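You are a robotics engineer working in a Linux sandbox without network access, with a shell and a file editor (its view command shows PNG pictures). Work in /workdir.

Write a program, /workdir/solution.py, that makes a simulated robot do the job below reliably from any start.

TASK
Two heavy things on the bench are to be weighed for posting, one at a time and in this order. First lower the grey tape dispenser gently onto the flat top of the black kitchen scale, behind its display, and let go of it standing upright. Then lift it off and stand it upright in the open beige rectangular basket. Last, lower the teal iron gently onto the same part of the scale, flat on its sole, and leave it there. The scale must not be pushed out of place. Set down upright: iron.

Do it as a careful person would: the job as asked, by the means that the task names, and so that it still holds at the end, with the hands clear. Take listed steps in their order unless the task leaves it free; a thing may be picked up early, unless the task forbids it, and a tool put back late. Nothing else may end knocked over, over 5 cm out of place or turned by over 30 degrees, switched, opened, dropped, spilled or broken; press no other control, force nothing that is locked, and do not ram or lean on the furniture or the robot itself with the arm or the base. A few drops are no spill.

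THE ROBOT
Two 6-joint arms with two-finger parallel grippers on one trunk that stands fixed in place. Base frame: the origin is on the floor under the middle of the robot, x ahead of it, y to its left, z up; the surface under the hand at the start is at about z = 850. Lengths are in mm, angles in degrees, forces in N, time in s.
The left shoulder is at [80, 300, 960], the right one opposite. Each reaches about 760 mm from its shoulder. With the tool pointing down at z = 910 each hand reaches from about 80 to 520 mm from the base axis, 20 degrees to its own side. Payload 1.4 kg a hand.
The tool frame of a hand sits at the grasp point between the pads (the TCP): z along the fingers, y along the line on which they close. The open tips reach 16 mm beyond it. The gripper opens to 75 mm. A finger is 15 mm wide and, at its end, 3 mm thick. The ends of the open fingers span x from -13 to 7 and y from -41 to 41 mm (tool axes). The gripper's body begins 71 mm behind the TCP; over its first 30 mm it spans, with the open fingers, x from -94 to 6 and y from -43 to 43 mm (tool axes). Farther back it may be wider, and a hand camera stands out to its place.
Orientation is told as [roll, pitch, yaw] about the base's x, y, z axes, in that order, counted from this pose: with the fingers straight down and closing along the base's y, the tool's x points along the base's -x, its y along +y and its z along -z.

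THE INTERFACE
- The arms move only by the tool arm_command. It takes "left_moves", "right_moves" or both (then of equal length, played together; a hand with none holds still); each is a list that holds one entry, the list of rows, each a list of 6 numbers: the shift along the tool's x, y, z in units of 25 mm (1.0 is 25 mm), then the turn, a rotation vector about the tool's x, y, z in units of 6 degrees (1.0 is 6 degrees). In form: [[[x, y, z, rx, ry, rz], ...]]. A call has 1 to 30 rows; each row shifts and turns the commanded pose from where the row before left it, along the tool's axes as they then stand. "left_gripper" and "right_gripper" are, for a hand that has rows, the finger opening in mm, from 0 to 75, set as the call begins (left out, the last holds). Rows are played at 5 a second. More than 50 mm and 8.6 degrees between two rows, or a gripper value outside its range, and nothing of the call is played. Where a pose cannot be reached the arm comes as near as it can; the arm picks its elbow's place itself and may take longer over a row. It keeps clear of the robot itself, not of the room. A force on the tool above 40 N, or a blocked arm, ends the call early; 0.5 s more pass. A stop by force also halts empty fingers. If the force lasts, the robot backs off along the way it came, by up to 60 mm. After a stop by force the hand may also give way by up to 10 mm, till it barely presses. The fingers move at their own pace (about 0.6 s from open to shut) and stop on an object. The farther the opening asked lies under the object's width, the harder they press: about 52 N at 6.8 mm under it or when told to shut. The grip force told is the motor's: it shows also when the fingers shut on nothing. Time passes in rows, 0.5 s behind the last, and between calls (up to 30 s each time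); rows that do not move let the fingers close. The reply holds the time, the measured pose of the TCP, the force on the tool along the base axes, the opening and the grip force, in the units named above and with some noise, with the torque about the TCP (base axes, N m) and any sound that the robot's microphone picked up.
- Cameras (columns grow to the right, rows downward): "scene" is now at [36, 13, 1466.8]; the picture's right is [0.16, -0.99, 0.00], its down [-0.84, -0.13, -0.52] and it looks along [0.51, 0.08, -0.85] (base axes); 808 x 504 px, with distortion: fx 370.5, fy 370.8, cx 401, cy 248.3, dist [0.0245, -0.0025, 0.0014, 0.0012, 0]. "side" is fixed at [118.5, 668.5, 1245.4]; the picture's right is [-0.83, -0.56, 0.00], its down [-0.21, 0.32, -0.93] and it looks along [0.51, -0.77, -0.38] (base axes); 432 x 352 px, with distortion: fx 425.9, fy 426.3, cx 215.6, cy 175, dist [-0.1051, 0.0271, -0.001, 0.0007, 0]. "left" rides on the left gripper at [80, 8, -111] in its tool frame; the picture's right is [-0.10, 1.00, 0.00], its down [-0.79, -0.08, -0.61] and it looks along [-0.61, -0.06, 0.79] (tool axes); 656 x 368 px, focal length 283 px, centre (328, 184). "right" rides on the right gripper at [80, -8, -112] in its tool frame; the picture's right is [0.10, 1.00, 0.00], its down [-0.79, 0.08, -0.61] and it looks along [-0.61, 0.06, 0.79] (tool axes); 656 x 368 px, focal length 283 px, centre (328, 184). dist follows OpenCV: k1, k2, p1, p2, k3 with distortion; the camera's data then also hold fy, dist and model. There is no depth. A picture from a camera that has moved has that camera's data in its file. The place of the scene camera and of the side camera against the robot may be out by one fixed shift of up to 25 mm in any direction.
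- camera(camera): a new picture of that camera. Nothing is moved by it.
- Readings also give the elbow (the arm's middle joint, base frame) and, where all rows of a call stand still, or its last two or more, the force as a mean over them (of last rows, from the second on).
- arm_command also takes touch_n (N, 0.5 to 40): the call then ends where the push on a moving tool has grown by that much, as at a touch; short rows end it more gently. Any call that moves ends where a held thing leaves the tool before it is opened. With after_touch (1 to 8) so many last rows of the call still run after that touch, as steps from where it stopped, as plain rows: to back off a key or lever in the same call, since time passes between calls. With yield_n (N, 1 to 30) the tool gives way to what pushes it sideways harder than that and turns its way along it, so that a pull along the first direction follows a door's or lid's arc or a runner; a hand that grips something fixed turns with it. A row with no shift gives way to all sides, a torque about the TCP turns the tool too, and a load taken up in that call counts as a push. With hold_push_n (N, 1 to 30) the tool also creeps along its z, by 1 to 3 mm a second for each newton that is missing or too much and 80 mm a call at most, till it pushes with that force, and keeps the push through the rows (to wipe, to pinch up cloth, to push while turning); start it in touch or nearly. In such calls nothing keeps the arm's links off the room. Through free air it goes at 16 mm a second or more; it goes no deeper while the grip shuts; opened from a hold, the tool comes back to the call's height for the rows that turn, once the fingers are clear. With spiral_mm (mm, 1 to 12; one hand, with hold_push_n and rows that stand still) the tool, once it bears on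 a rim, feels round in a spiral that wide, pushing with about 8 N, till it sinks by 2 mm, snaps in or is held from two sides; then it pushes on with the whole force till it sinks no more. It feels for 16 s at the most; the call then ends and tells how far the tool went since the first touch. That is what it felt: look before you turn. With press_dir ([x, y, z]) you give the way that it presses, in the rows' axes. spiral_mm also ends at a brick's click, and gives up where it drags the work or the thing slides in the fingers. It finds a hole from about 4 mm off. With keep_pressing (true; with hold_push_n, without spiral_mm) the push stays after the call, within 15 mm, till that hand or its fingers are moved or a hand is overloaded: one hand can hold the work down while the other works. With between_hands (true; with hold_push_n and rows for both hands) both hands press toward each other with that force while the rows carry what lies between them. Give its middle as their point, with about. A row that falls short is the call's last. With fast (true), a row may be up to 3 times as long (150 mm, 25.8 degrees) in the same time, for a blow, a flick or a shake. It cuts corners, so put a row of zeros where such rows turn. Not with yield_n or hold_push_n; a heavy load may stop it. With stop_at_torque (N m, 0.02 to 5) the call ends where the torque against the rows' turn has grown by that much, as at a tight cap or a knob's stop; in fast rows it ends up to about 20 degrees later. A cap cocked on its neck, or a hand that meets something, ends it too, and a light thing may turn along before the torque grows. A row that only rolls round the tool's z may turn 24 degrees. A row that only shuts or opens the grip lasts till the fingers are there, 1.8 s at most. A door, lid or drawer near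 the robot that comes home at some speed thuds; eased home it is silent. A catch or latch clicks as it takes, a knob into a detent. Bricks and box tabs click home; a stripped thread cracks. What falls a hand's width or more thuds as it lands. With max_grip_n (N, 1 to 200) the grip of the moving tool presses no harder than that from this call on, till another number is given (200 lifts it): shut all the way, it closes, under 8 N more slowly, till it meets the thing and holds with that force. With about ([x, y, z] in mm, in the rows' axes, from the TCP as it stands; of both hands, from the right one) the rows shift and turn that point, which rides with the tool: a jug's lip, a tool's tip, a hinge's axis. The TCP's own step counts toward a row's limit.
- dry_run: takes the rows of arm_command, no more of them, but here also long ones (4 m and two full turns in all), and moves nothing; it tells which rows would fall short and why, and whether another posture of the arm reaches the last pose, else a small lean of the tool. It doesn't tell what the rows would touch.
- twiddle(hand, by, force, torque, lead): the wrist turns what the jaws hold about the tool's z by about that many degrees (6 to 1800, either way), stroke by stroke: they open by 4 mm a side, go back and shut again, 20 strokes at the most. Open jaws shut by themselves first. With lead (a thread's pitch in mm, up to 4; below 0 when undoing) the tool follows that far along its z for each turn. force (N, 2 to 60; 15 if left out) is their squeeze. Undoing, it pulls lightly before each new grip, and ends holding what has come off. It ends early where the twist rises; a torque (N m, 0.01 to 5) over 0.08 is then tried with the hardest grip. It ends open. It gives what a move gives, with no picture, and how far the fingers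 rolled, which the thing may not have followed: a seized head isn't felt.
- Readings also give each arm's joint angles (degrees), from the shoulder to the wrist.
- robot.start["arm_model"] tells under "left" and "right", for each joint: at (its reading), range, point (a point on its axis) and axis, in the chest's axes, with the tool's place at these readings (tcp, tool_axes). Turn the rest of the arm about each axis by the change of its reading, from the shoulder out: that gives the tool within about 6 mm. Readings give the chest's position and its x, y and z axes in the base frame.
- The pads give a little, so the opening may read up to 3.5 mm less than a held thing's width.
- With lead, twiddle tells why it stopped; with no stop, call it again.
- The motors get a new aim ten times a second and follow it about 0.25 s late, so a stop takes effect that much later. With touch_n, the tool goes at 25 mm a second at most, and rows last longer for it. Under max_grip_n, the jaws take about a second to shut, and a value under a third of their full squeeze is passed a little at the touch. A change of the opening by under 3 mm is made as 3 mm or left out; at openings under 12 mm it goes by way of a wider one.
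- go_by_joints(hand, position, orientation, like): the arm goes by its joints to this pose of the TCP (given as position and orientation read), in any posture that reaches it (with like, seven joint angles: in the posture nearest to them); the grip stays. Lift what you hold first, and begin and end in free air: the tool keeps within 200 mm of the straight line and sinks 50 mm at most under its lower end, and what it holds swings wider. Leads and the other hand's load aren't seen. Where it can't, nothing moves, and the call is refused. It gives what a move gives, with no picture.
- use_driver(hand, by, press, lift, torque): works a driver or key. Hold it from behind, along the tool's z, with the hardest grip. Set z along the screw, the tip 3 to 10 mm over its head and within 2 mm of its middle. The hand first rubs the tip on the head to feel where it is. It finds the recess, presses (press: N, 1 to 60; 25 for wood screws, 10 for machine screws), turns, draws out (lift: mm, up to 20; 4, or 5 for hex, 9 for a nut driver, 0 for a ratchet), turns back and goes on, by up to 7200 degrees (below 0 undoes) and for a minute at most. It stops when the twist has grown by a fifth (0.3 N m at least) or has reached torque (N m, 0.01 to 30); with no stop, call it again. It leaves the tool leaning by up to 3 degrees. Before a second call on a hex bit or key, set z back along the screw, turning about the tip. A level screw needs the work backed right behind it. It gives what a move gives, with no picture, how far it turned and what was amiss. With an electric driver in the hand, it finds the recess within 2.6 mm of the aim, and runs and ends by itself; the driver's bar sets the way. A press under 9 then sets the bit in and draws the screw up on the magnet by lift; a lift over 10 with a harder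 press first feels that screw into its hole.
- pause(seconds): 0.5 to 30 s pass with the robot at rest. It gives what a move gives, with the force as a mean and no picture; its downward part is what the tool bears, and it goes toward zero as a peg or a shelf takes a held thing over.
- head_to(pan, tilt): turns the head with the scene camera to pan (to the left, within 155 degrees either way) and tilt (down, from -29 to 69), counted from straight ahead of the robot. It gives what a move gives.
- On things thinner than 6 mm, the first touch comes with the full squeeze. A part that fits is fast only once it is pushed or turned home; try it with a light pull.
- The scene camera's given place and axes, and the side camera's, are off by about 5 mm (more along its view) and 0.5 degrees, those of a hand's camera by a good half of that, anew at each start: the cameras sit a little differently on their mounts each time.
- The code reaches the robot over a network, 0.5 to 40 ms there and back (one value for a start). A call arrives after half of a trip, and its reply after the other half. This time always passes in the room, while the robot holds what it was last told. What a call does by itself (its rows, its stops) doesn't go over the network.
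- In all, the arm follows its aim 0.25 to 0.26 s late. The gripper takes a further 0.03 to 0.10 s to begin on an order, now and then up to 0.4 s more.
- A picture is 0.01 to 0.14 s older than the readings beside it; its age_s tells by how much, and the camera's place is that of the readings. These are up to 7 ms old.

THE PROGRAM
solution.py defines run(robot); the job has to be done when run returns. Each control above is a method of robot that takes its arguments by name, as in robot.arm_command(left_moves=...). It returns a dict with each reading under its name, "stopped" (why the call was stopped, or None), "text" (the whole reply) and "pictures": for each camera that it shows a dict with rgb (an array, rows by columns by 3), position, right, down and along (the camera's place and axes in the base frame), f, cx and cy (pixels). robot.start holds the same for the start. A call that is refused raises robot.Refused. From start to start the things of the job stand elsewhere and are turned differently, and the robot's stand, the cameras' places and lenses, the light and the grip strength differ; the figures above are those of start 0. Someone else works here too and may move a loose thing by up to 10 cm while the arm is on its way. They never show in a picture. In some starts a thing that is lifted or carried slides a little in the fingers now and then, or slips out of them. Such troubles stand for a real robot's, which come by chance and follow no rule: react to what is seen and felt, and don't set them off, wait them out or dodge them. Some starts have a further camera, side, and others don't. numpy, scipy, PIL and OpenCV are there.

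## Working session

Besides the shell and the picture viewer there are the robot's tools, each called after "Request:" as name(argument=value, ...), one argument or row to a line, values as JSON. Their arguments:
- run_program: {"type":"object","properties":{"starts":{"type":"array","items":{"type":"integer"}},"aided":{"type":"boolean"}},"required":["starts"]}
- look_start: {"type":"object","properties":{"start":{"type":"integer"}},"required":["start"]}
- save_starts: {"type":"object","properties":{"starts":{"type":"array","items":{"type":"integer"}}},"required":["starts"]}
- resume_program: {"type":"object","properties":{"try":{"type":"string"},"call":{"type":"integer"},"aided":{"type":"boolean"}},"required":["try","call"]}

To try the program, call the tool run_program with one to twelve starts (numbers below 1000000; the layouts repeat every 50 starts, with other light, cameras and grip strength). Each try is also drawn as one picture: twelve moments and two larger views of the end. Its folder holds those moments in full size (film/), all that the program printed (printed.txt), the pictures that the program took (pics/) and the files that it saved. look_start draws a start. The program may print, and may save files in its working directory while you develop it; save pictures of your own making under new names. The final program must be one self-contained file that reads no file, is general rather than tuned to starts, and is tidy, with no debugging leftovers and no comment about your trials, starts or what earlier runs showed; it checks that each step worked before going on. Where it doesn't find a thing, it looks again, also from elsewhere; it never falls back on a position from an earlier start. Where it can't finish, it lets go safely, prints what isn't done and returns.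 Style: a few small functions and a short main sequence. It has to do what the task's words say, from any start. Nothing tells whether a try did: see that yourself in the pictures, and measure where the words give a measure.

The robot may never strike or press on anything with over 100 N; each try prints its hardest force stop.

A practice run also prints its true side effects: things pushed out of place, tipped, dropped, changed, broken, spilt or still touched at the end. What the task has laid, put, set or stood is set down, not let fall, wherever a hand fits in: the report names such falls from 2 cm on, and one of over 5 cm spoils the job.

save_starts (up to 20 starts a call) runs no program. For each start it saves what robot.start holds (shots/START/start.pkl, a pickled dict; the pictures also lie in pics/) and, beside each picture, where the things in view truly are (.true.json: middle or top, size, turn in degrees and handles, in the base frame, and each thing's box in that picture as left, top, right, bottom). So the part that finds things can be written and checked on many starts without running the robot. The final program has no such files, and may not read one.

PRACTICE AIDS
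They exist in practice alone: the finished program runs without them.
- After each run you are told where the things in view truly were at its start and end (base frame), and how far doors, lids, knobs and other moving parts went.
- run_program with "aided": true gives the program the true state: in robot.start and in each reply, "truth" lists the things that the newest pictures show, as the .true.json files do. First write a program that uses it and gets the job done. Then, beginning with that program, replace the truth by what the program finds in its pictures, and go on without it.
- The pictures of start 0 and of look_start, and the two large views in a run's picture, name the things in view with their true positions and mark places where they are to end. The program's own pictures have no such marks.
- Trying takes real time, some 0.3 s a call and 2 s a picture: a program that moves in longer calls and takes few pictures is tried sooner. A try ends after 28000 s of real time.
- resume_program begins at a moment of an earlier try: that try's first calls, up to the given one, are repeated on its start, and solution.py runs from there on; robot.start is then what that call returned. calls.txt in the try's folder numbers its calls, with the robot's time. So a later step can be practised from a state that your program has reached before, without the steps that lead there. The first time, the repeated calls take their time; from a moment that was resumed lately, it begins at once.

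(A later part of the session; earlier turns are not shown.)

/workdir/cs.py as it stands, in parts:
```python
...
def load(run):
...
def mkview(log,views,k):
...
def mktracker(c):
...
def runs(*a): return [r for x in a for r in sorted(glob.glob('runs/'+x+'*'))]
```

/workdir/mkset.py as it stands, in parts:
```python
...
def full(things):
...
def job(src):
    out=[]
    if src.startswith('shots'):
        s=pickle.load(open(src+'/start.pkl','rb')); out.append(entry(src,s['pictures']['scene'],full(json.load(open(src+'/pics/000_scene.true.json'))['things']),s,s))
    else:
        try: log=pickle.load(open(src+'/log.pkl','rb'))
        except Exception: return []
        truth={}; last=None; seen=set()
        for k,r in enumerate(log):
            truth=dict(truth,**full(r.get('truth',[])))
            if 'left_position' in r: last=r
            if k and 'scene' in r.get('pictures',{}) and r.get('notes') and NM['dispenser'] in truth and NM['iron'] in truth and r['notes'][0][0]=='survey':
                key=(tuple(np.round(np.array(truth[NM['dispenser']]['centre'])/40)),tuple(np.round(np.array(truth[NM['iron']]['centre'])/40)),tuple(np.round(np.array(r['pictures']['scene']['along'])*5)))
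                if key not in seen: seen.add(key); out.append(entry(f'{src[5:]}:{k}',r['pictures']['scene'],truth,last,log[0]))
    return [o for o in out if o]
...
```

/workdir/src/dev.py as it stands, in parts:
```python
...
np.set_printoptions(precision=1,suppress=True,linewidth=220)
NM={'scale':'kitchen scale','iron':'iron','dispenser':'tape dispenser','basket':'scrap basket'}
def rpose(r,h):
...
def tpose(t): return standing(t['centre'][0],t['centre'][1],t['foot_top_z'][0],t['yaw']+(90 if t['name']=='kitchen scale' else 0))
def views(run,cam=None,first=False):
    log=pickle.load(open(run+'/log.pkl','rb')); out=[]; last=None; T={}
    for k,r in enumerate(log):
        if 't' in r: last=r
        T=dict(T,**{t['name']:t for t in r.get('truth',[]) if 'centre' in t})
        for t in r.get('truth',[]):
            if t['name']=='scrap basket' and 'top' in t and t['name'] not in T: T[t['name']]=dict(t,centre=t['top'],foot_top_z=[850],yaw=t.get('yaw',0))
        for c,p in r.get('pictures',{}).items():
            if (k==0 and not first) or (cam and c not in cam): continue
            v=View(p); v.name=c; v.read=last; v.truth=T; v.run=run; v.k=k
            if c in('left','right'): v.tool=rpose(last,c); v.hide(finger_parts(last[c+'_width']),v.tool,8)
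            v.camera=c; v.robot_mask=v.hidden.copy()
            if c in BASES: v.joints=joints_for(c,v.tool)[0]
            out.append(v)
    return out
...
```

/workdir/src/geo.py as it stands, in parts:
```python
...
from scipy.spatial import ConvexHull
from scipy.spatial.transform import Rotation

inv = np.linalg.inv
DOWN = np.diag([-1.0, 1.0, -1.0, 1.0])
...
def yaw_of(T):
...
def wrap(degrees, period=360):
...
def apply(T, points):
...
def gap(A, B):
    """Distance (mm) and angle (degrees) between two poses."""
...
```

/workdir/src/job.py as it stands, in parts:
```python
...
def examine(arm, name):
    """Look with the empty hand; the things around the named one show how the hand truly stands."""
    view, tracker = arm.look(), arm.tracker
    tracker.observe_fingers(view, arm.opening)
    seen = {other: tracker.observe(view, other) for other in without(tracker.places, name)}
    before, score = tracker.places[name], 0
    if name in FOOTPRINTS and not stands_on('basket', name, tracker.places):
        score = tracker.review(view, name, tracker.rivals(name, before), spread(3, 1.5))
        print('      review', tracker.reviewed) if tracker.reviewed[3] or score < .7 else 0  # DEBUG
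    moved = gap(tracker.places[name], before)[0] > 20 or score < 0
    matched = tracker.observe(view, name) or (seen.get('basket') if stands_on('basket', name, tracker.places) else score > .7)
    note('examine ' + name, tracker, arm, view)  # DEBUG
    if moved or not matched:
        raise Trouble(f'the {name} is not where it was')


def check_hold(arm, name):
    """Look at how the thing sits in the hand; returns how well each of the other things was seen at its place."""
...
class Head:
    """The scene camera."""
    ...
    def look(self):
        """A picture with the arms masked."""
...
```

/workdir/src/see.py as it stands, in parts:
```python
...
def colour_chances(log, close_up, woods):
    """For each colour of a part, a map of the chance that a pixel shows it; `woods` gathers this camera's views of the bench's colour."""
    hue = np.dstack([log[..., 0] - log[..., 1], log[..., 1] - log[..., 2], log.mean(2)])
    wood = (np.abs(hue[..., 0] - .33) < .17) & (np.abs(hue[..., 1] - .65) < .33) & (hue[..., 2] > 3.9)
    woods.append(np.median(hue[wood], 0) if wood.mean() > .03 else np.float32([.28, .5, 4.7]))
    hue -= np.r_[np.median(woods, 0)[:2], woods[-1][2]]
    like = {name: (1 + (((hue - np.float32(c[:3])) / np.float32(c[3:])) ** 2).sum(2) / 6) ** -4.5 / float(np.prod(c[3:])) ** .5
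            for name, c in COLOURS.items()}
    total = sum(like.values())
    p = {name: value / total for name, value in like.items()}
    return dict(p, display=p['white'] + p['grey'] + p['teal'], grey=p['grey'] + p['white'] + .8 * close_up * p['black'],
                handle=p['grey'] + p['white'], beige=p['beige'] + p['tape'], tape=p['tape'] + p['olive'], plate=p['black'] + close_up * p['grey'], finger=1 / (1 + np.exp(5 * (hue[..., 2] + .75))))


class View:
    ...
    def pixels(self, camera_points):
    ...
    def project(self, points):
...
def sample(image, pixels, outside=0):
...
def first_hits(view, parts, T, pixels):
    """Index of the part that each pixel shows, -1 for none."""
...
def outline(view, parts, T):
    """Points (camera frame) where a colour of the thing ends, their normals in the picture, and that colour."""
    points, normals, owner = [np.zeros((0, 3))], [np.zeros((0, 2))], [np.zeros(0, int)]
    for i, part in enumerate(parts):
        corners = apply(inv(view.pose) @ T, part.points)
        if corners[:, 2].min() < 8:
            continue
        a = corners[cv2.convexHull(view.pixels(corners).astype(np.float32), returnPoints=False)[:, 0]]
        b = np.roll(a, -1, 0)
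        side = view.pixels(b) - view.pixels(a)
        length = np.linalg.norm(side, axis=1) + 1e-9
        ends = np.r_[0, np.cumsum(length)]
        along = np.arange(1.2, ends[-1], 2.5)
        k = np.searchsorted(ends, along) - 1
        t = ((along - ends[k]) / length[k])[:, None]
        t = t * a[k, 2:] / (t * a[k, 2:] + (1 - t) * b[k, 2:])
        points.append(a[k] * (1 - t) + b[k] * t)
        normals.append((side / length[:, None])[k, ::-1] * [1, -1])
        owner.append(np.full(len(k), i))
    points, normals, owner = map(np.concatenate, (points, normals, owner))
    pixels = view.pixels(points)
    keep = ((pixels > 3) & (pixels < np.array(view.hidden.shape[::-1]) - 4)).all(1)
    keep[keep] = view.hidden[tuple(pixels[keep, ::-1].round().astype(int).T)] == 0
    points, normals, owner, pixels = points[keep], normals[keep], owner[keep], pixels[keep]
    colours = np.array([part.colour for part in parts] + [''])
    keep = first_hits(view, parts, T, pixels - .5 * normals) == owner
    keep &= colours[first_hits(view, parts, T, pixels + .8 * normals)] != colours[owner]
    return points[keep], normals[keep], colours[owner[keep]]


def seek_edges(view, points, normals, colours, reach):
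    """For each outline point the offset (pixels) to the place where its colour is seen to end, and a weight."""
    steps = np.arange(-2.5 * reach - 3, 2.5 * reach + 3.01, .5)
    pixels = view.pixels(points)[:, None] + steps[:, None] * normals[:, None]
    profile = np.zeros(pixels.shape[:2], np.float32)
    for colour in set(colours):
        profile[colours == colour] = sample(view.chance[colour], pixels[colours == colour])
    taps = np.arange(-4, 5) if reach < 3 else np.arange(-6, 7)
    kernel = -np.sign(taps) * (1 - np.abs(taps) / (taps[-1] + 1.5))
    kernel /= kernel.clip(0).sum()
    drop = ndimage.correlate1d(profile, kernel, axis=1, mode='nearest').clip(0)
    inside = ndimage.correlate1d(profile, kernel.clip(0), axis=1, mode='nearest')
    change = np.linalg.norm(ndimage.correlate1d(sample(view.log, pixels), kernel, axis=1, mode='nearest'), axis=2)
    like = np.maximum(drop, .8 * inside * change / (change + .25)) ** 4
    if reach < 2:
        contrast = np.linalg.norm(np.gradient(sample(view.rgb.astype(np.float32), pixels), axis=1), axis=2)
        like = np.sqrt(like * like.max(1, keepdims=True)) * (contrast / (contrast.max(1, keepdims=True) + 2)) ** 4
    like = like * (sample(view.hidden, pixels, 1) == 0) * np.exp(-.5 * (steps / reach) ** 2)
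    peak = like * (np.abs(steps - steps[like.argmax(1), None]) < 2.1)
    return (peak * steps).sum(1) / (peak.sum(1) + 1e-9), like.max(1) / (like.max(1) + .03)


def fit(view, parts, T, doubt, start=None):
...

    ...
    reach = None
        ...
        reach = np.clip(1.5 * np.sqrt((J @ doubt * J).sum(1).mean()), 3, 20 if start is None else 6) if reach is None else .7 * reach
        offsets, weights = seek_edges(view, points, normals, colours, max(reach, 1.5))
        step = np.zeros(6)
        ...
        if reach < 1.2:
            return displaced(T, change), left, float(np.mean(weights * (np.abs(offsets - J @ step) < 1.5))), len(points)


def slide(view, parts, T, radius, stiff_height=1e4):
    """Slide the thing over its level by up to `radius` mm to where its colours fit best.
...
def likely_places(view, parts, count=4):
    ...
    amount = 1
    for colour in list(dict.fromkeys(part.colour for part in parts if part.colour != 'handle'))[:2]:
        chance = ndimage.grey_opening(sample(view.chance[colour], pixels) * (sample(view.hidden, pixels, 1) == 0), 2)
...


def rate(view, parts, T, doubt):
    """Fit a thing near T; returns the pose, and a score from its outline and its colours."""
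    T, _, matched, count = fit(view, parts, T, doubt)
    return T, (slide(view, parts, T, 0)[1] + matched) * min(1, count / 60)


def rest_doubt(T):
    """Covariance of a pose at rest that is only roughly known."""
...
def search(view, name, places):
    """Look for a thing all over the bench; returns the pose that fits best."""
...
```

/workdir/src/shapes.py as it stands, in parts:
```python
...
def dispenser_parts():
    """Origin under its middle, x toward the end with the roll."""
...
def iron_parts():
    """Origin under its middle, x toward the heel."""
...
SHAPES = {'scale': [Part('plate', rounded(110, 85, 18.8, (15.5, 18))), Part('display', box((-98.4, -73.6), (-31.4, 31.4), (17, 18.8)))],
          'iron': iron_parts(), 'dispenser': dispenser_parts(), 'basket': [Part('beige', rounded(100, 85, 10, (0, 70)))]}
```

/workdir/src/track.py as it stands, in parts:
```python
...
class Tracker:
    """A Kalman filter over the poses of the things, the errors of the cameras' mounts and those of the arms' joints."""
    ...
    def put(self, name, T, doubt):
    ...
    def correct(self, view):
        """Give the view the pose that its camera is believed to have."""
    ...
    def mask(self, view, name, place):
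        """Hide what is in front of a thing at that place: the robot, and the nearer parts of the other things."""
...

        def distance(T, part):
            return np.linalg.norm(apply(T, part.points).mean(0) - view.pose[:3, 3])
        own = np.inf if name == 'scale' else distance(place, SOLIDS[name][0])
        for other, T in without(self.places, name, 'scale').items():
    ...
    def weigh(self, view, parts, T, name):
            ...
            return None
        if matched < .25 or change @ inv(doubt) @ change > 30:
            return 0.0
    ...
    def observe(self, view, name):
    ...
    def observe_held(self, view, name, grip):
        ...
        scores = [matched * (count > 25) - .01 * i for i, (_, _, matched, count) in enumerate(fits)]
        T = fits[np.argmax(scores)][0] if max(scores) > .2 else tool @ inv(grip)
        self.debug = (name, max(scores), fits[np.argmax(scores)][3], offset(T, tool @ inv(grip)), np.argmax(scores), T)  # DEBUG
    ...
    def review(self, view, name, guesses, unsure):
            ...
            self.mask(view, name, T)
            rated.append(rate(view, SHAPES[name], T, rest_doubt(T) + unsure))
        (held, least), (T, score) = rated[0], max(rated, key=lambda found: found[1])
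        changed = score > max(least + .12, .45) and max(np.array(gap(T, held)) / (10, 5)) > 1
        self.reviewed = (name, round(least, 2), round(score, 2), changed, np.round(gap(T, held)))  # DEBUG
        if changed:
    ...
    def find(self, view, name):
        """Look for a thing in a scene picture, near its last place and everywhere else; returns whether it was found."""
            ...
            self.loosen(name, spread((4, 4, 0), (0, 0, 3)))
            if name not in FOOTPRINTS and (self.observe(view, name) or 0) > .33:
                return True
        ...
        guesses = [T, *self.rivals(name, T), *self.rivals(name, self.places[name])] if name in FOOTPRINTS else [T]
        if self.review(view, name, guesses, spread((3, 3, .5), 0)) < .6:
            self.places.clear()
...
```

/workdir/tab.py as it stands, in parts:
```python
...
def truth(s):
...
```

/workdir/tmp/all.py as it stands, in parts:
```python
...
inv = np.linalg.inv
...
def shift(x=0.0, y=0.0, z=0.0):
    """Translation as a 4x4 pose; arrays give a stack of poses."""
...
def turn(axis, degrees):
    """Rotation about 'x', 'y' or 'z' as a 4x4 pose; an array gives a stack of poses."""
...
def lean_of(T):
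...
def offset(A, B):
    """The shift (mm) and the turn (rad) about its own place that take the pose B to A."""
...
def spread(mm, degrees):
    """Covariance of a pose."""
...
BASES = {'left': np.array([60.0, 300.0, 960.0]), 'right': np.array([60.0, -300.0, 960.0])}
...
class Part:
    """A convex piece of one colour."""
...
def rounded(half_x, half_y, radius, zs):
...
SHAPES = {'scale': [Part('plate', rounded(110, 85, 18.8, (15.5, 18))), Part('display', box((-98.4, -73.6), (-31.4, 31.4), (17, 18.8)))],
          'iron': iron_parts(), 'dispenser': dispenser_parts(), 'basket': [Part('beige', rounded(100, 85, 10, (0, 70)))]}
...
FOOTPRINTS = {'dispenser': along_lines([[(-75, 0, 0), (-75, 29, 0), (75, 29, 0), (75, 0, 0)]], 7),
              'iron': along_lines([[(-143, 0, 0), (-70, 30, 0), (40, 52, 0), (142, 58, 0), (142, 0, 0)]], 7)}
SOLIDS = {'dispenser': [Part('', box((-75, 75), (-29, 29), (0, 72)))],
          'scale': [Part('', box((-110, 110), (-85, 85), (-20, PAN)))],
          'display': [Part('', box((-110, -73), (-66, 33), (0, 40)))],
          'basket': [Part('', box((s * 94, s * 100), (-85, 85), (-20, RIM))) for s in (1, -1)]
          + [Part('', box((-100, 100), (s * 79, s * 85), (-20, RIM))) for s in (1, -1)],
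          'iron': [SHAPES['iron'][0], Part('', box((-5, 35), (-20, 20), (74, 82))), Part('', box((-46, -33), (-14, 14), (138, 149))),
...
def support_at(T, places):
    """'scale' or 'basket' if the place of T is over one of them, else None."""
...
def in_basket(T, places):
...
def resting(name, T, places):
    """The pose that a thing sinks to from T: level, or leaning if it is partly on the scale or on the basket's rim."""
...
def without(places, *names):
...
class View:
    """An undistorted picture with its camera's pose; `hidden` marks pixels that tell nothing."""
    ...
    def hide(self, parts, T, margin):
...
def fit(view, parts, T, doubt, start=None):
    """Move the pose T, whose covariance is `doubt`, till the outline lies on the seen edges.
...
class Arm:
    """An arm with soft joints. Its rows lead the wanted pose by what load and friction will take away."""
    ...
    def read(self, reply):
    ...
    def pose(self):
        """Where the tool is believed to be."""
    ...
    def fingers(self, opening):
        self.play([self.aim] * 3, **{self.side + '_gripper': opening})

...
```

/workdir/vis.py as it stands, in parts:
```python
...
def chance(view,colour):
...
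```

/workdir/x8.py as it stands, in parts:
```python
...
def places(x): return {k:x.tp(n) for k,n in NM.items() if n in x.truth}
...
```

```bash
cd /workdir && export OMP_NUM_THREADS=1 OPENBLAS_NUM_THREADS=1 && cat > e1.py <<'EOF'
# basket models against truth in scene pictures
from cs import *
from multiprocessing import Pool
E=pickle.load(open('tmp/sc.pkl','rb'))
def model(zb,hollow,r=4,inset=6):
    return [Part('beige',rounded(100,85,10,(zb,70)))]+([Part(hollow,rounded(100-inset,85-inset,r,(69.9,70.1)))] if hollow else [])
M={'old':model(0,None),'zb7':model(7,None),'zb7 h1':model(7,'h1'),'zb7 h2':model(7,'h2'),'zb7 h3':model(7,'h3'),'zb10 h2':model(10,'h2'),'zb7 h2 in7':model(7,'h2',4,7),'zb7 h3 in7':model(7,'h3',4,7)}
def job(i):
    e=E[i]; v=View(e['pic']); v.pose=e['pose']; v.hidden=np.unpackbits(e['mask'])[:v.hidden.size].reshape(v.hidden.shape)
    for n in ('iron','dispenser'): v.hide(SHAPES[n],e['places'][n],3)
    L=v.log.mean(2); dark=1/(1+np.exp((L-cv2.GaussianBlur(L,(0,0),2))/.03))
    c=v.chance; c['h1']=c['beige']+c['olive']; c['h2']=(c['beige']+c['olive']+c['shade']+c['wood'])*dark; c['h3']=(c['beige']+c['olive']+c['shade'])*dark
    B=e['places']['basket']; rng=np.random.default_rng(i); T=shift(*rng.normal(0,5,2))@B@turn('z',rng.normal(0,3)); out=[]
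    for m in M.values():
        F,left,matched,count=fit(v,m,T,spread((6,6,.1),(.1,.1,4))); d=offset(F,B); out.append([d[0],d[1],np.degrees(d[5]),matched,count])
    return out
if __name__=='__main__':
    with Pool(2) as P: R=np.array(P.map(job,range(len(E))))
    np.set_printoptions(precision=2)
    for j,k in enumerate(M):
        r=R[:,j]; r=r[r[:,4]>60]; print(f'{k:12s} n{len(r)} mean',r[:,:3].mean(0),'sd',r[:,:3].std(0),'max',np.abs(r[:,:3]).max(0),'matched',np.percentile(r[:,3],[0,10,50]))
EOF
time python3 e1.py
```

```text
old          n209 mean [ 1.32  0.37 -0.02] sd [3.29 2.31 1.67] max [11.94  8.12  5.4 ] matched [0.16 0.3  0.41]
zb7          n209 mean [0.99 0.71 0.11] sd [2.95 2.26 1.52] max [11.8   8.07  6.13] matched [0.14 0.39 0.46]
zb7 h1       n209 mean [2.3  1.57 0.14] sd [2.4  1.95 1.09] max [ 8.55 13.11  3.89] matched [0.22 0.37 0.47]
zb7 h2       n209 mean [1.21 1.73 0.1 ] sd [1.86 1.31 0.72] max [7.42 5.49 2.71] matched [0.28 0.39 0.48]
zb7 h3       n209 mean [1.21 1.72 0.1 ] sd [1.87 1.34 0.73] max [7.49 5.61 2.58] matched [0.28 0.38 0.47]
zb10 h2      n209 mean [0.94 1.85 0.1 ] sd [1.74 1.32 0.71] max [6.41 5.52 2.73] matched [0.27 0.39 0.49]
zb7 h2 in7   n209 mean [0.95 1.8  0.12] sd [1.96 1.43 0.85] max [7.59 6.51 2.66] matched [0.27 0.37 0.47]
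zb7 h3 in7   n209 mean [0.97 1.79 0.11] sd [1.98 1.49 0.86] max [7.68 7.35 2.66] matched [0.27 0.37 0.46]
real	0m37.718s
user	1m6.572s
sys	0m2.065s
```

```bash
cd /workdir && export OMP_NUM_THREADS=1 OPENBLAS_NUM_THREADS=1 && python3 - <<'EOF'
import re
def sub(f,a,b):
    s=open(f).read(); assert s.count(a)==1,(f,a,s.count(a)); open(f,'w').write(s.replace(a,b))
sub('src/shapes.py',"""          'iron': iron_parts(), 'dispenser': dispenser_parts(), 'basket': [Part('beige', rounded(100, 85, 10, (0, 70)))]}""",
"""          'basket': [Part('beige', rounded(100, 85, 10, (10, 70))), Part('hollow', rounded(94, 79, 4, (69.9, 70.1)))],
          'iron': iron_parts(), 'dispenser': dispenser_parts()}""")
sub('src/see.py',"""    return dict(p, display=p['white'] + p['grey'] + p['teal'], grey=p['grey'] + p['white'] + .8 * close_up * p['black'],
                handle=p['grey'] + p['white'], beige=p['beige'] + p['tape'], tape=p['tape'] + p['olive'], plate=p['black'] + close_up * p['grey'], finger=1 / (1 + np.exp(5 * (hue[..., 2] + .75))))""",
"""    darker = expit((cv2.GaussianBlur(hue[..., 2], (0, 0), 3 if close_up else 2) - hue[..., 2]) / .03)
    return dict(p, display=p['white'] + p['grey'] + p['teal'], plate=p['black'] + close_up * p['grey'],
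                grey=p['grey'] + p['white'] + .8 * close_up * p['black'], handle=p['grey'] + p['white'], tape=p['tape'] + p['olive'],
                beige=p['beige'] + p['tape'], hollow=darker * sum(p[name] for name in ('beige', 'tape', 'olive', 'shade', 'wood')),
                finger=expit(-5 * (hue[..., 2] + .75)))""")
sub('src/geo.py',"from scipy.spatial.transform import Rotation\n","from scipy.spatial.transform import Rotation\nfrom scipy.special import expit\n")
sub('src/see.py',"""    colours = np.array([part.colour for part in parts] + [''])
    shown = colours""","""    colours = np.array([part.colour.replace('hollow', 'beige') for part in parts] + [''])
    shown = colours""")
sub('src/see.py',"if part.colour != 'handle'))[:2]","if part.colour not in ('handle', 'hollow')))[:2]")
sub('src/track.py',"own = np.inf if name == 'scale' else distance(place, SOLIDS[name][0])","own = distance(place, SOLIDS[name][0]) if name in FOOTPRINTS else np.inf")
EOF
cat > mkpairs.py <<'EOF'
# labelled fits (right / wrong) with their raw profiles -> tmp/pairs.pkl
from cs import *
from multiprocessing import Pool
ST=np.arange(-8,8.01,.5)
def raw(v,name,T,label,tag,kind):
    parts=SHAPES[name]; pts,nor,col=outline(v,parts,T); n=len(pts)
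    if n<25: return None
    off,w=seek_edges(v,pts,nor,col,1.5); m0=float(np.mean(w*(abs(off)<1.5)))
    i=np.linspace(0,n-1,min(n,120)).astype(int); pts,nor,col=pts[i],nor[i],col[i]
    px=v.pixels(pts)[:,None]+ST[:,None]*nor[:,None]; prof=np.zeros(px.shape[:2],np.float32)
    for c in set(col): prof[col==c]=sample(v.chance[c],px[col==c])
    tan=nor[:,::-1]*[1,-1]; px2=v.pixels(pts)[:,None]+ST[8:-8,None]*tan[:,None]
    corners=v.project(apply(T,np.concatenate([p.points for p in parts]))); size=np.array(v.hidden.shape[::-1])
    lo,hi=corners.min(0).clip(-size//4,size+size//4),corners.max(0).clip(-size//4,size+size//4); st=max(1,np.sqrt((hi-lo).prod())/36); lo,hi=lo-4*st,hi+4*st
    g=lo+st*np.dstack(np.mgrid[0:(hi-lo)[1]//st+1,0:(hi-lo)[0]//st+1][::-1]); cols=np.array([p.colour.replace('hollow','beige') for p in parts]+[''])
    shown=cols[first_hits(v,parts,T,g.reshape(-1,2))].reshape(g.shape[:2]); clear=sample(v.hidden,g,1)==0; ch={c:sample(v.chance[c],g) for c in set(cols)-{''}}
    ring=ndimage.binary_dilation(shown!='',iterations=4)&(shown==''); area={}
    for c in list(ch)+['ring']:
        m=ring if c=='ring' else shown==c; area[c]=(int(m.sum()),int((m&clear).sum()),{d:float(p[m&clear].sum()) for d,p in ch.items()})
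    return dict(tag=tag,kind=kind,cam='scene' if v.camera=='scene' else 'hand',name=name,label=label,n=n,m0=m0,slide=slide(v,parts,T,0)[1],col=col,prof=prof.astype(np.float16),log=sample(v.log,px).astype(np.float16),logt=sample(v.log,px2).astype(np.float16),clear=sample(v.hidden,px,1)==0,area=area,T=T,pose=v.pose)
def wrong(F,T,name): return gap(F,T)[0]>25 or abs(wrap(yaw_of(F)-yaw_of(T),180 if name=='basket' else 360))>20
def displace(T,rng):
    a=rng.uniform(0,7); return shift(*rng.uniform(40,100)*np.array([np.cos(a),np.sin(a)]))@T@turn('z',rng.normal(0,12))
def scene(i):
    e=E[i]; v=View(e['pic']); v.camera='scene'; v.robot_mask=np.unpackbits(e['mask'])[:v.hidden.size].reshape(v.hidden.shape); rng=np.random.default_rng(i); out=[]
    t=Tracker(); t.errors=e['errors']; t.places=dict(e['places'])
    for name,T in e['places'].items():
        parts=SHAPES[name]; t.mask(v,name,T); F=fit(v,parts,shift(*rng.normal(0,3,2))@T@turn('z',rng.normal(0,2)),spread((6,6,.5),(.1,.1,8)))[0]
        out.append(raw(v,name,F,not wrong(F,T,name),e['tag'],'inbasket' if name=='dispenser' and in_basket(T,t.places) else 'near'))
        G=resting(name,displace(T,rng),t.places); t.mask(v,name,G); F=fit(v,parts,G,spread((6,6,.5),(.1,.1,8)))[0]
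        if wrong(F,T,name): out.append(raw(v,name,F,False,e['tag'],'moved'))
        if i%2==0 and name!='scale' or i%6==0:
            t.correct(v); v.hidden=v.robot_mask.copy(); v.hide(parts,T,6); F=search(v,name,without(t.places,name)); t.mask(v,name,F); v.hide(parts,T,6)
            if wrong(F,T,name): out.append(raw(v,name,F,False,e['tag'],'elsewhere'))
    return [o for o in out if o]
def hand(run):
    log,cases,views=load(run); out=[]; rng=np.random.default_rng(0); V={}
    for c in cases:
        if c['meth']!='observe' or c['camera']=='scene' and c['caller']!='carry' or c['k']>260: continue
        name,P,tr=c['name'],c['state']['places'],c['truth']
        if NM[name] not in tr: continue
        rel=P[name][:2,3]-P['scale'][:2,3]-tpose(tr[NM[name]])[:2,3]+tpose(tr[NM['scale']])[:2,3]
        if np.hypot(*rel)>24: continue
        if c['k'] not in V: V={c['k']:mkview(log,views,c['k'])}
        v=V[c['k']]
        for good in (True,False):
            t=mktracker(c); T=t.places[name]
            if not good: t.places[name]=resting(name,displace(T,rng),t.places)
            t.mask(v,name,t.places[name]); pose=v.pose; t.observe(v,name); v.pose=pose; F=t.debug[5]
            if good or wrong(F,T,name): out.append(raw(v,name,F,good,f"{c['run']}:{c['k']}",'near' if good else 'moved'))
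            if out and out[-1]: out[-1].setdefault('chi',t.debug[4])
    return [o for o in out if o]
def job(a): return scene(a) if isinstance(a,int) else hand(a)
if __name__=='__main__':
    E=pickle.load(open('tmp/sc.pkl','rb'))
    with Pool(2) as P: R=[x for o in P.map(job,runs('037','038')+list(range(len(E))),1) for x in o]
    pickle.dump(R,open('tmp/pairs.pkl','wb')); print(len(R))
EOF
time python3 mkpairs.py
```

```text
3646
real	7m14.439s
user	13m38.082s
sys	0m2.526s
```

```bash
cd /workdir && export OMP_NUM_THREADS=1 OPENBLAS_NUM_THREADS=1 && cat > e2.py <<'EOF'
from cs import *
import collections
R=pickle.load(open('tmp/pairs.pkl','rb')); ST=np.arange(-8,8.01,.5); near=abs(ST)<=1.5
def kern(h):
    taps=np.arange(-h,h+1); k=-np.sign(taps)*(1-np.abs(taps)/(taps[-1]+1.5)); return k/k.clip(0).sum()
def feats(r):
    prof=r['prof'].astype(np.float32); log=r['log'].astype(np.float32); f={'m0':r['m0'],'slide':r['slide']}
    for h in (4,6):
        k=kern(h); drop=ndimage.correlate1d(prof,k,axis=1,mode='nearest').clip(0); inside=ndimage.correlate1d(prof,k.clip(0),axis=1,mode='nearest')
        ch=np.linalg.norm(ndimage.correlate1d(log,k,axis=1,mode='nearest'),axis=2)
        like=np.maximum(drop,.8*inside*ch/(ch+.25))
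        x=like[:,near].max(1); f[f'like{h}']=np.mean(x**4/(x**4+.03)); f[f'lin{h}']=x.mean(); f[f'soft{h}']=np.mean(x**2/(x**2+.06))
        wide=abs(ST)<=5; peak=ch[:,near].max(1)>=.9*ch[:,wide].max(1)
        c=ch[:,near].max(1); f[f'peak{h}']=np.mean(peak*c**2/(c**2+.01))
        ct=np.linalg.norm(ndimage.correlate1d(r['logt'].astype(np.float32),k,axis=1,mode='nearest'),axis=2)[:,5:-5].mean(1)
        ori=(c**2/(c**2+9*ct**2+.003))
        f[f'ori{h}']=ori.mean(); f[f'oripeak{h}']=np.mean(ori*peak); f[f'all{h}']=np.mean(ori*x**2/(x**2+.04)); f[f'allp{h}']=np.mean(ori*peak*x**2/(x**2+.04))
    return f
def auc(p,n): return np.mean(p[:,None]>n[None])
if __name__=='__main__':
    for r in R: r['f']=feats(r)
    pickle.dump([{k:v for k,v in r.items() if k not in('prof','log','logt','clear')} for r in R],open('tmp/feats.pkl','wb'))
    G=collections.defaultdict(list)
    for r in R: G[r['cam'],r['name']].append(r)
    print(' '*9,' '.join(f'{c[0]} {n[:6]:6s}{sum(r["label"] for r in G[c,n]):4d}' for c,n in sorted(G)))
    for k in R[0]['f']:
        o=f'{k:9s}'
        for key in sorted(G):
            p=np.array([r['f'][k] for r in G[key] if r['label'] and r['n']>=45]); n=np.array([r['f'][k] for r in G[key] if not r['label'] and r['n']>=45])
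            o+=f' {np.percentile(p,3)*100:3.0f}/{np.percentile(n,97)*100:3.0f} {1000*(1-auc(p,n)):3.0f}|'
        print(o)
EOF
time python3 e2.py
```

```text
          h basket 284 h dispen 137 h iron   194 h scale  233 s basket 226 s dispen 209 s iron   197 s scale  216
m0         13/ 52 134|  22/ 12   1|  11/ 37  66|  34/ 51  22|  37/ 22   0|  22/ 21   3|  35/ 19   0|  50/ 24   0|
slide     -36/ 68 315| -14/ 15  18|  -1/ 81 165|   2/ 85 140|   1/ 35  17|  26/ 39  34|  41/ 39   3|  75/ 36   0|
like4      31/ 62  88|  41/ 22   1|  24/ 50  50|  51/ 79  20|  59/ 37   0|  53/ 35   0|  50/ 35   0|  84/ 40   0|
lin4       28/ 55 109|  36/ 21   0|  26/ 47  52|  45/ 66  25|  52/ 34   0|  46/ 31   0|  43/ 32   0|  70/ 36   0|
soft4      38/ 70 102|  55/ 36   0|  39/ 60  46|  61/ 82  18|  68/ 51   0|  61/ 44   0|  56/ 42   0|  87/ 45   0|
peak4      43/ 65  78|  44/ 39   3|  26/ 56  55|  48/ 77  26|  55/ 44   0|  47/ 45   3|  68/ 41   0|  80/ 51   0|
ori4       66/ 77  29|  60/ 55   1|  46/ 62  36|  78/ 87  20|  75/ 57   0|  52/ 53   5|  70/ 53   0|  83/ 59   0|
oripeak4   39/ 63  75|  34/ 30   2|  19/ 46  59|  44/ 70  24|  48/ 34   0|  30/ 33   6|  54/ 30   0|  68/ 45   0|
all4       36/ 61  77|  42/ 24   0|  25/ 49  45|  60/ 76  16|  57/ 37   0|  38/ 30   1|  44/ 33   0|  77/ 37   0|
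allp4      26/ 53  77|  26/ 14   0|  14/ 38  54|  42/ 60  20|  41/ 26   1|  25/ 21   2|  41/ 21   0|  63/ 31   0|
like6      32/ 63  91|  40/ 24   1|  27/ 52  47|  52/ 82  21|  59/ 37   0|  57/ 37   0|  54/ 38   0|  87/ 41   0|
lin6       29/ 57 111|  37/ 23   0|  28/ 51  51|  46/ 70  28|  52/ 35   0|  50/ 33   0|  48/ 34   0|  73/ 39   0|
soft6      39/ 72 112|  57/ 37   0|  42/ 63  46|  62/ 84  19|  69/ 52   0|  67/ 45   0|  60/ 43   0|  89/ 47   0|
peak6      42/ 67  81|  43/ 41   4|  28/ 52  53|  49/ 74  26|  56/ 46   1|  46/ 46   3|  70/ 42   0|  80/ 51   0|
ori6       66/ 78  29|  60/ 54   1|  48/ 61  37|  77/ 86  19|  73/ 58   1|  50/ 53   9|  68/ 53   0|  81/ 57   0|
oripeak6   37/ 63  76|  33/ 29   2|  18/ 43  58|  45/ 69  23|  46/ 34   1|  30/ 34   8|  55/ 31   0|  67/ 43   0|
all6       36/ 63  82|  43/ 24   0|  27/ 50  45|  61/ 76  18|  58/ 37   1|  38/ 31   1|  47/ 33   0|  76/ 37   0|
allp6      25/ 51  80|  25/ 14   0|  14/ 38  54|  42/ 62  20|  41/ 27   1|  24/ 23   4|  44/ 22   0|  63/ 32   0|
real	0m5.284s
user	0m4.641s
sys	0m0.303s
```

```bash
cd /workdir && export OMP_NUM_THREADS=1 OPENBLAS_NUM_THREADS=1 && cat > e3.py <<'EOF'
from cs import *
R=pickle.load(open('tmp/feats.pkl','rb'))
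def area(r):
    a=r['area']; cs=[c for c in a if c not in('ring','handle')]
    tot=sum(a[c][0] for c in cs); vis=sum(a[c][1] for c in cs)
    pure=[a[c][2][c]/a[c][1] for c in cs if a[c][1]>12]
    r['f'].update(vis=vis/max(tot,1),least=min(pure) if pure else 0,pure=sum(a[c][2][c] for c in cs)/max(vis,1),ring=min(1,sum(v for k,v in a['ring'][2].items() if k!='handle')/max(1,a['ring'][1])))
for r in R: area(r)
S={'old':lambda f,n:(f['m0']+f['slide'])*min(1,n/60),'like':lambda f,n:f['like6']*min(1,n/60),'2l+.5s':lambda f,n:(1.5*f['like6']+.4*f['slide'])*min(1,n/60),'l+s':lambda f,n:(f['like6']+f['slide'])*min(1,n/60),'1.5l+.5s':lambda f,n:(1.5*f['like6']+.5*f['slide'])*min(1,n/80),
   'l+least':lambda f,n:(f['like6']+.5*f['least'])*min(1,n/60),'l+pure':lambda f,n:(f['like6']+.5*f['pure'])*min(1,n/60)}
for cam,name in [('scene',n) for n in NM]+[('hand','dispenser'),('hand','iron')]:
    G=[r for r in R if r['cam']==cam and r['name']==name]; print(cam,name)
    for k,s in S.items():
        p=sorted(s(r['f'],r['n']) for r in G if r['label'] and r['n']>=60); n=sorted((s(r['f'],r['n']) for r in G if not r['label']),reverse=True)
        print(f'   {k:9s}',' '.join(f'{x*100:4.0f}' for x in p[:5]),f'..{np.median(p)*100:4.0f} |',' '.join(f'{x*100:4.0f}' for x in n[:5]))
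G=[r for r in R if r['cam']=='scene' and r['name']=='dispenser']
print([(r['tag'],r['kind'],r['n'],round(r['f']['like6'],2),round(r['f']['slide'],2)) for r in sorted((r for r in G if r['label']),key=lambda r:S['2l+.5s'](r['f'],r['n']))[:8]])
print([(r['tag'],r['kind'],r['n'],round(r['f']['like6'],2),round(r['f']['slide'],2)) for r in sorted((r for r in G if not r['label']),key=lambda r:-S['2l+.5s'](r['f'],r['n']))[:5]])
print('inbasket n',np.percentile([r['n'] for r in G if r['kind']=='inbasket'],[0,10,50]))
EOF
python3 e3.py
```

```text
scene scale
   old        100  129  132  132  134 .. 167 |   85   85   82   81   79
   like        82   83   84   85   85 ..  93 |   60   47   45   43   43
   2l+.5s     152  155  160  161  161 .. 179 |   94   90   86   85   85
   l+s        128  151  159  159  160 .. 193 |   98   96   95   94   92
   1.5l+.5s   133  159  168  169  170 .. 189 |   95   91   90   90   87
   l+least    119  121  121  122  123 .. 137 |  100   62   60   59   54
   l+pure     120  121  122  122  124 .. 137 |  100   83   81   80   80
scene iron
   old         70   72   73   76   78 .. 151 |   73   69   62   58   58
   like        47   52   53   53   54 ..  83 |   47   46   45   42   41
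   2l+.5s      91   94   96   97   99 .. 161 |   82   81   74   74   74
   l+s         93   94   95   98   98 .. 178 |   93   92   81   80   78
   1.5l+.5s    96   98   98  100  102 .. 171 |   87   86   79   78   74
   l+least     71   71   77   79   79 .. 120 |   81   74   53   51   50
   l+pure      80   84   85   85   87 .. 126 |   81   76   76   75   74
scene dispenser
   old         39   41   48   49   50 .. 108 |   67   66   65   64   62
   like        42   43   51   55   56 ..  79 |   50   45   45   43   42
   2l+.5s      76   80   84   98   98 .. 142 |   75   73   73   72   72
   l+s         69   76   83   84   85 .. 135 |   84   78   78   77   77
   1.5l+.5s    74   83   86   89   90 .. 145 |   80   77   76   76   75
   l+least     54   56   68   68   69 ..  96 |   65   55   53   49   48
   l+pure      74   76   79   82   88 .. 117 |   74   74   73   71   66
scene basket
   old         28   31   44   44   45 .. 117 |   72   69   63   61   57
   like        55   56   56   57   58 ..  75 |   54   46   45   44   43
   2l+.5s      80   82   93   94   95 .. 141 |   90   85   77   73   72
   l+s         45   47   63   64   71 .. 143 |   87   86   84   78   78
   1.5l+.5s    61   62   93   95   98 .. 148 |   93   89   82   76   74
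   l+least     75   76   86   86   87 .. 116 |   87   83   79   77   76
   l+pure      75   76   86   86   87 .. 116 |   87   83   79   77   76
hand dispenser
   old        -32   -2    0   12   20 .. 103 |   57   38   28   20   20
   like        28   35   40   40   42 ..  67 |   46   29   26   25   24
   2l+.5s      32   45   50   53   62 .. 122 |   81   36   35   34   34
   l+s        -17   15   17   31   35 .. 120 |   75   46   41   29   29
   1.5l+.5s    27   45   48   51   61 .. 128 |   84   38   37   34   33
   l+least     33   44   51   52   57 ..  89 |   50   33   32   32   31
   l+pure      54   54   75   76   76 .. 105 |   75   51   50   47   46
hand iron
   old         -8   -5    9   18   21 .. 104 |  121  119  118  117  103
   like         8   16   23   24   27 ..  57 |   60   57   56   54   52
   2l+.5s      10   27   28   41   44 .. 120 |  122  114  111  110  108
   l+s          2    2   20   26   38 .. 119 |  150  137  137  135  132
   1.5l+.5s     7   23   25   34   34 .. 120 |  132  118  115  108  103
   l+least      9   18   24   36   39 ..  96 |  102  101  100  100   97
   l+pure       9   39   41   42   45 .. 102 |  101  101  100  100   97
[('038_start53:78', 'inbasket', 74, np.float32(0.42), 0.34), ('038_start53:110', 'inbasket', 79, np.float32(0.43), 0.4), ('038_start65:136', 'inbasket', 91, np.float32(0.51), 0.18), ('025_start11:64', 'inbasket', 81, np.float32(0.56), 0.35), ('shots/8', 'near', 115, np.float32(0.55), 0.41), ('037_start52:176', 'inbasket', 81, np.float32(0.58), 0.28), ('037_start52:99', 'inbasket', 70, np.float32(0.59), 0.25), ('037_start60:117', 'inbasket', 85, np.float32(0.6), 0.29)]
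[('shots/112', 'elsewhere', 195, np.float32(0.37), 0.47), ('shots/1', 'moved', 198, np.float32(0.45), 0.13), ('shots/2', 'elsewhere', 159, np.float32(0.38), 0.41), ('025_start12:8', 'elsewhere', 188, np.float32(0.37), 0.39), ('shots/12', 'elsewhere', 170, np.float32(0.37), 0.41)]
inbasket n [54. 60. 76.]
```

```bash
cd /workdir && export OMP_NUM_THREADS=1 OPENBLAS_NUM_THREADS=1 && cat > ed.py <<'EOF'
def sub(f,a,b):
    f='/workdir/src/'+f; s=open(f).read(); assert s.count(a)==1,(f,a,s.count(a)); open(f,'w').write(s.replace(a,b))
EOF
python3 - <<'EOF'
from ed import sub
sub('see.py',"""    like = np.maximum(drop, .8 * inside * change / (change + .25)) ** 4
    if reach < 2:""","""    like = evidence = np.maximum(drop, .8 * inside * change / (change + .25)) ** 4 * (sample(view.hidden, pixels, 1) == 0)
    if reach < 2:""")
sub('see.py',"""    like = like * (sample(view.hidden, pixels, 1) == 0) * np.exp(-.5 * (steps / reach) ** 2)
    peak = like * (np.abs(steps - steps[like.argmax(1), None]) < 2.1)
    return (peak * steps).sum(1) / (peak.sum(1) + 1e-9), like.max(1) / (like.max(1) + .03)""",
"""    like = like * np.exp(-.5 * (steps / reach) ** 2)
    peak = like * (np.abs(steps - steps[like.argmax(1), None]) < 2.1)
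    near = evidence[:, np.abs(steps) < 1.6].max(1)
    return (peak * steps).sum(1) / (peak.sum(1) + 1e-9), like.max(1) / (like.max(1) + .03), float(np.mean(near / (near + .03)))""")
sub('see.py','''"""For each outline point the offset (pixels) to the place where its colour is seen to end, and a weight."""''','''"""For each outline point the offset (pixels) to where its colour is seen to end, and a weight; then the share that match."""''')
sub('see.py',"offsets, weights = seek_edges(","offsets, weights, matched = seek_edges(")
sub('see.py',"float(np.mean(weights * (np.abs(offsets - J @ step) < 1.5))), len(points)","matched, len(points)")
sub('see.py',"    taps = np.arange(-4, 5) if reach < 3 else np.arange(-6, 7)\n","    taps = np.arange(-6, 7)\n")
sub('see.py',"return T, (slide(view, parts, T, 0)[1] + matched) * min(1, count / 60)","return T, (matched + slide(view, parts, T, 0)[1] / 4) * min(1, count / 60)")
sub('track.py',"if matched < .25 or","if matched < .35 or")
sub('track.py',"""            rated.append(rate(view, SHAPES[name], T, rest_doubt(T) + unsure))
        (held, least), (T, score) = rated[0], max(rated, key=lambda found: found[1])
        changed = score > max(least + .12, .45) and max(np.array(gap(T, held)) / (10, 5)) > 1
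""","""            T, score = rate(view, SHAPES[name], T, rest_doubt(T) + unsure)
            rated.append((T, score - gap(T, self.places[name])[0] / 4000))
        (held, least), (T, score) = rated[0], max(rated, key=lambda found: found[1])
        changed = score > max(least + .06, .5) and max(np.array(gap(T, held)) / (10, 5)) > 1
""")
sub('track.py',"(self.observe(view, name) or 0) > .33:","(self.observe(view, name) or 0) > .5:")
sub('track.py',"spread((3, 3, .5), 0)) < .6:","spread((3, 3, .5), 0)) < (.42 if known else .55):")
sub('track.py',"if max(scores) > .2 else","if max(scores) > .3 else")
sub('job.py',"or score < 0\n","or score < .3\n")
sub('job.py',"else score > .7)","else score > .5)")
sub('job.py',"before, score = tracker.places[name], 0","before, score = tracker.places[name], .4")
EOF
cat > ol.py <<'EOF'
# open-loop replay: the logged pictures and joint readings through the present perception. ol.py [-v] RUN...
import sys; sys.path.insert(0,'src')
from dev import *
import job as J
from multiprocessing import Pool
J.note=lambda *a,**k:None
J.print=lambda *a,**k:None
class Rob:
    def camera(s,camera): return s.cur
def go(run):
    log=pickle.load(open(run+'/log.pkl','rb')); rob=Rob(); rob.start=log[0]; t=Tracker(); arms={s:J.Arm(rob,s,t) for s in BASES}; head=J.Head(rob,t,arms); truth={}; ev=[]; last='dispenser'; cur=None; pending=None; npic=0
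    def err(n,ref='scale'):
        if NM[n] not in truth or n not in t.places: return np.full(4,np.nan)
        T,S=tpose(truth[NM[n]]),tpose(truth[NM[ref]]); P,Q=t.places[n],t.places[ref]
        if n=='dispenser': P=P@shift(z=36); T=T.copy(); T[:3,3]=truth[NM[n]]['centre']
        return np.r_[((P-Q)-(T-S))[:3,3],wrap(yaw_of(P)-yaw_of(T),180 if n=='basket' else 360)]
    for k,r in enumerate(log[1:],1):
        for x in r.get('truth',[]):
            if 'centre' in x: truth[x['name']]=x
            elif x['name']=='scrap basket': truth[x['name']]=dict(x,centre=x['top'],foot_top_z=[850])
        name,kw=r['call']; rob.cur=r; labels=[n[0] for n in r.get('notes',[])]
        for s,a in arms.items():
            if kw.get(s+'_gripper')==0: a.grip=inv(t.places[last])@a.pose; cur=a
            if 'left_position' in r and name!='camera' and (s+'_moves' in kw or kw.get('hand')==s): a.read(r); cur=a
        if name=='camera':
            npic+=1
            if npic>LIMIT: break
        for label in labels or (['carry'] if name=='camera' and kw['camera']=='scene' else []):
            w=label.split()
            if label=='survey':
                if kw['camera']!='scene': continue
                first=log[k-1]['call'][1].get('pan')==-5
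                if first: pending=['scale','basket','iron','dispenser'] if not t.places else ['scale','basket',last if not (k>len(log)-3 and len(log[k-2].get('notes',[]))) else 'dispenser']
                v=head.look()
                for n in list(pending):
                    t.reviewed=None; t.debug=None; f=t.find(v,n); ev.append((k,'find',n,f,t.reviewed,t.debug and t.debug[1:3],err(n),truth.get(NM[n],{}).get('tilt',0),lean_of(t.places[n]) if n in t.places else 0))
                    if f: pending.remove(n)
            elif label=='carry':
                sup='basket' if support_at(t.places[last],t.places)=='basket' else 'scale'; m=t.observe(head.look(),sup); ev.append((k,'carry',sup,m,t.debug[1:3]))
            elif w[0]=='examine':
                last=w[1] if w[1]!='basket' else last; e0=err(w[1]); t.reviewed=None
                try: J.examine(arms[kw['camera']],w[1]); ok=True
                except J.Trouble: ok=False
                ev.append((k,'examine',w[1],ok,t.reviewed,t.debug[1:3],err(w[1]),e0))
            elif w[0]=='held':
                a=arms[kw['camera']]; g=a.grip; seen=J.check_hold(a,w[1]); over=support_at(t.places[w[1]],t.places)
                ev.append((k,'held',w[1],over,seen,t.debug[1:3],err(w[1],'basket' if over=='basket' else 'scale'),truth[NM[w[1]]]['tilt'],lean_of(t.places[w[1]]),wrap(err(w[1])[3]-err('basket')[3],180)))
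            elif label=='relaxed':
                if cur.grip is not None:
                    left=resting(last,cur.pose@inv(cur.grip),t.places); t.put(last,left,rest_doubt(left))
                cur.grip=None
    return run[5:],ev
LIMIT=40
if __name__=='__main__':
    with Pool(2) as P: R=P.map(go,[r for a in sys.argv[2:] for r in sorted(glob.glob('runs/'+a+'*'))],1)
    pickle.dump(R,open('tmp/'+sys.argv[1]+'.pkl','wb'))
EOF
cat > olv.py <<'EOF'
import sys,pickle,numpy as np
np.set_printoptions(precision=0,suppress=True,linewidth=220)
R=pickle.load(open('tmp/'+sys.argv[1]+'.pkl','rb')); f=lambda a:'['+' '.join(f'{x:.0f}' for x in a)+']'
st={}
for run,ev in R:
    o=run; over=False
    for e in ev:
        k,kind,n=e[:3]
        if kind=='find':
            if e[4]: st.setdefault('find '+n,[]).append(e[4][2])
            elif e[5]: st.setdefault('keep '+n,[]).append(e[5][0])
            if k==8 and n=='basket': o+=' first'+f(e[6][[0,1,3]]); st.setdefault('firstx',[]).append(e[6][0]/100)
            if not e[3] or np.abs(e[6][:2]).max()>13 or abs(e[6][3])>6 or abs(e[7]-e[8])>6: o+=f'\n     {k} find {n} {e[3]} {e[4] and e[4][1:4]} {f(e[6])} tilt {e[7]}/{e[8]:.0f}'
        if kind=='carry': st.setdefault('carry '+n,[]).append(e[4][0])
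        if kind=='examine':
            moved=np.abs(e[7][:2]).max()>25
            if not moved:
                st.setdefault('examine '+n,[]).append(e[5][0])
                if e[4]: st.setdefault('review '+n,[]).append(e[4][2])
            if moved or not e[3] or e[4] and e[4][3]: o+=f'\n     {k} examine {n} ok={e[3]} {e[4] and tuple(float(x) for x in e[4][1:4])} m{e[5][0]:.2f} {f(e[7])}->{f(e[6])}'
        if kind=='held' and n=='dispenser':
            st.setdefault('held',[]).append(e[5][0]); st.setdefault('tilt err',[]).append(abs(e[7]-e[8])/100)
            if e[3]=='basket' and not over: over=True; o+=f' over{f(-e[6][:3])} {e[9]:.0f} ba{e[4]["basket"] or 0:.2f}'; st.setdefault('over xy',[]).append(np.hypot(*e[6][:2])/100)
    print(o.replace('np.float64','').replace('np.','').replace('dispenser','D'))
for k,v in st.items(): print(f'{k:18s} n{len(v):3d}',f(100*np.percentile(v,[0,3,10,50,90,100])))
EOF
time python3 ol.py a 037 038 && python3 olv.py a
```

```text
multiprocessing.pool.RemoteTraceback: 
"""
Traceback (most recent call last):
  File "/workdir/ol.py", line 31, in go
    if kw['camera']!='scene': continue
       ~~^^^^^^^^^^
KeyError: 'camera'
"""

The above exception was the direct cause of the following exception:

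Traceback (most recent call last):
  File "/workdir/ol.py", line 55, in <module>
    with Pool(2) as P: R=P.map(go,[r for a in sys.argv[2:] for r in sorted(glob.glob('runs/'+a+'*'))],1)
                         ~~~~~^^^^^^^^^^^^^^^^^^^^^^^^^^^^^^^^^^^^^^^^^^^^^^^^^^^^^^^^^^^^^^^^^^^^^^^^^^
KeyError: 'camera'

real	5m21.058s
user	10m13.347s
sys	0m1.498s
```

```bash
cd /workdir && export OMP_NUM_THREADS=1 OPENBLAS_NUM_THREADS=1 && sed -i "s/if kw\['camera'\]!='scene': continue/if kw.get('camera')!='scene': continue/" ol.py && time python3 ol.py a 037 038 && python3 olv.py a
```

```text
037_start50 first[4 3 -1]
     11 examine D ok=True (0.76, 0.89, 1.0) m0.70 [2 4 -0 -0]->[4 -12 -4 -2] over[-4 -2 -2] 2 ba0.62
037_start52 first[1 2 -0] over[-2 -1 -2] 1 ba0.74
037_start54 first[1 4 -0] over[-3 -1 -0] 0 ba0.94
037_start55 first[-2 4 1] over[-2 2 0] -0 ba0.37
037_start56 first[3 2 -1] over[-2 -1 -1] -0 ba0.00
037_start58 first[3 5 0] over[-1 -0 -3] -1 ba0.71
037_start59 first[-0 4 0]
     11 examine D ok=False (0.59, 0.81, 1.0) m0.63 [0 2 -0 0]->[-2 -20 -6 1]
     57 examine D ok=True (0.68, 0.8, 1.0) m0.74 [2 1 -0 0]->[0 -1 -1 0] over[-2 -2 -2] 1 ba0.64
037_start60 first[4 3 0]
     10 examine D ok=False (-0.08, -0.07, 0.0) m0.05 [-1 74 -0 0]->[-2 73 0 0] over[-2 -2 -1] 2 ba0.72
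038_start53 first[1 2 0] over[-2 -1 1] 1 ba0.72
038_start57 first[4 2 -0] over[-5 -1 -0] -0 ba0.90
038_start61 first[1 -0 -0] over[-2 1 10] 1 ba0.51
038_start63 first[-2 1 0] over[0 1 -1] -1 ba0.68
038_start64 first[2 3 -0]
     10 examine D ok=False (-0.2, -0.13, 0.0) m0.05 [-57 55 -0 -11]->[-58 56 -0 -12] over[-2 -3 2] 1 ba0.79
038_start65 first[-0 1 -0] over[-2 -0 -1] 1 ba0.87
     146 examine D ok=False None m0.00 [3 1 0 -1]->[5 0 0 -1]
     164 examine D ok=False None m0.00 [5 0 0 -1]->[6 -0 0 -1]
     182 examine D ok=False None m0.00 [6 -0 0 -1]->[7 -0 0 -1]
     200 examine D ok=False None m0.00 [7 -0 0 -1]->[7 -0 0 -1]
038_start67 first[12 2 -2]
     10 examine D ok=False (0.17, 1.02, 1.0) m0.80 [-54 26 -0 2]->[4 5 1 1] over[5 -1 -2] 1 ba0.80
038_start68 first[3 6 -0] over[-2 1 -1] -1 ba0.85
038_start69 first[7 2 -1] over[-3 -3 -2] 1 ba0.70
find scale         n 17 [109 110 114 118 120 122]
find basket        n 17 [73 76 81 91 98 100]
firstx             n 17 [-2 -2 -1 2 5 12]
find iron          n 30 [68 70 86 112 116 117]
find dispenser     n 78 [52 54 80 93 104 112]
examine dispenser  n 97 [0 0 56 68 80 88]
review dispenser   n 93 [53 61 66 84 102 114]
keep scale         n 74 [81 85 88 92 94 95]
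keep basket        n 74 [58 60 68 77 83 86]
held               n162 [27 32 39 57 71 81]
tilt err           n162 [0 0 0 1 2 10]
examine basket     n 60 [54 57 63 77 84 89]
over xy            n 17 [1 1 2 3 5 5]
examine iron       n 24 [44 45 46 68 78 82]
review iron        n 24 [44 47 51 81 99 103]
carry scale        n  4 [94 94 94 94 94 95]
carry basket       n 14 [54 55 56 69 79 80]
real	5m17.296s
user	10m7.878s
sys	0m1.298s
```

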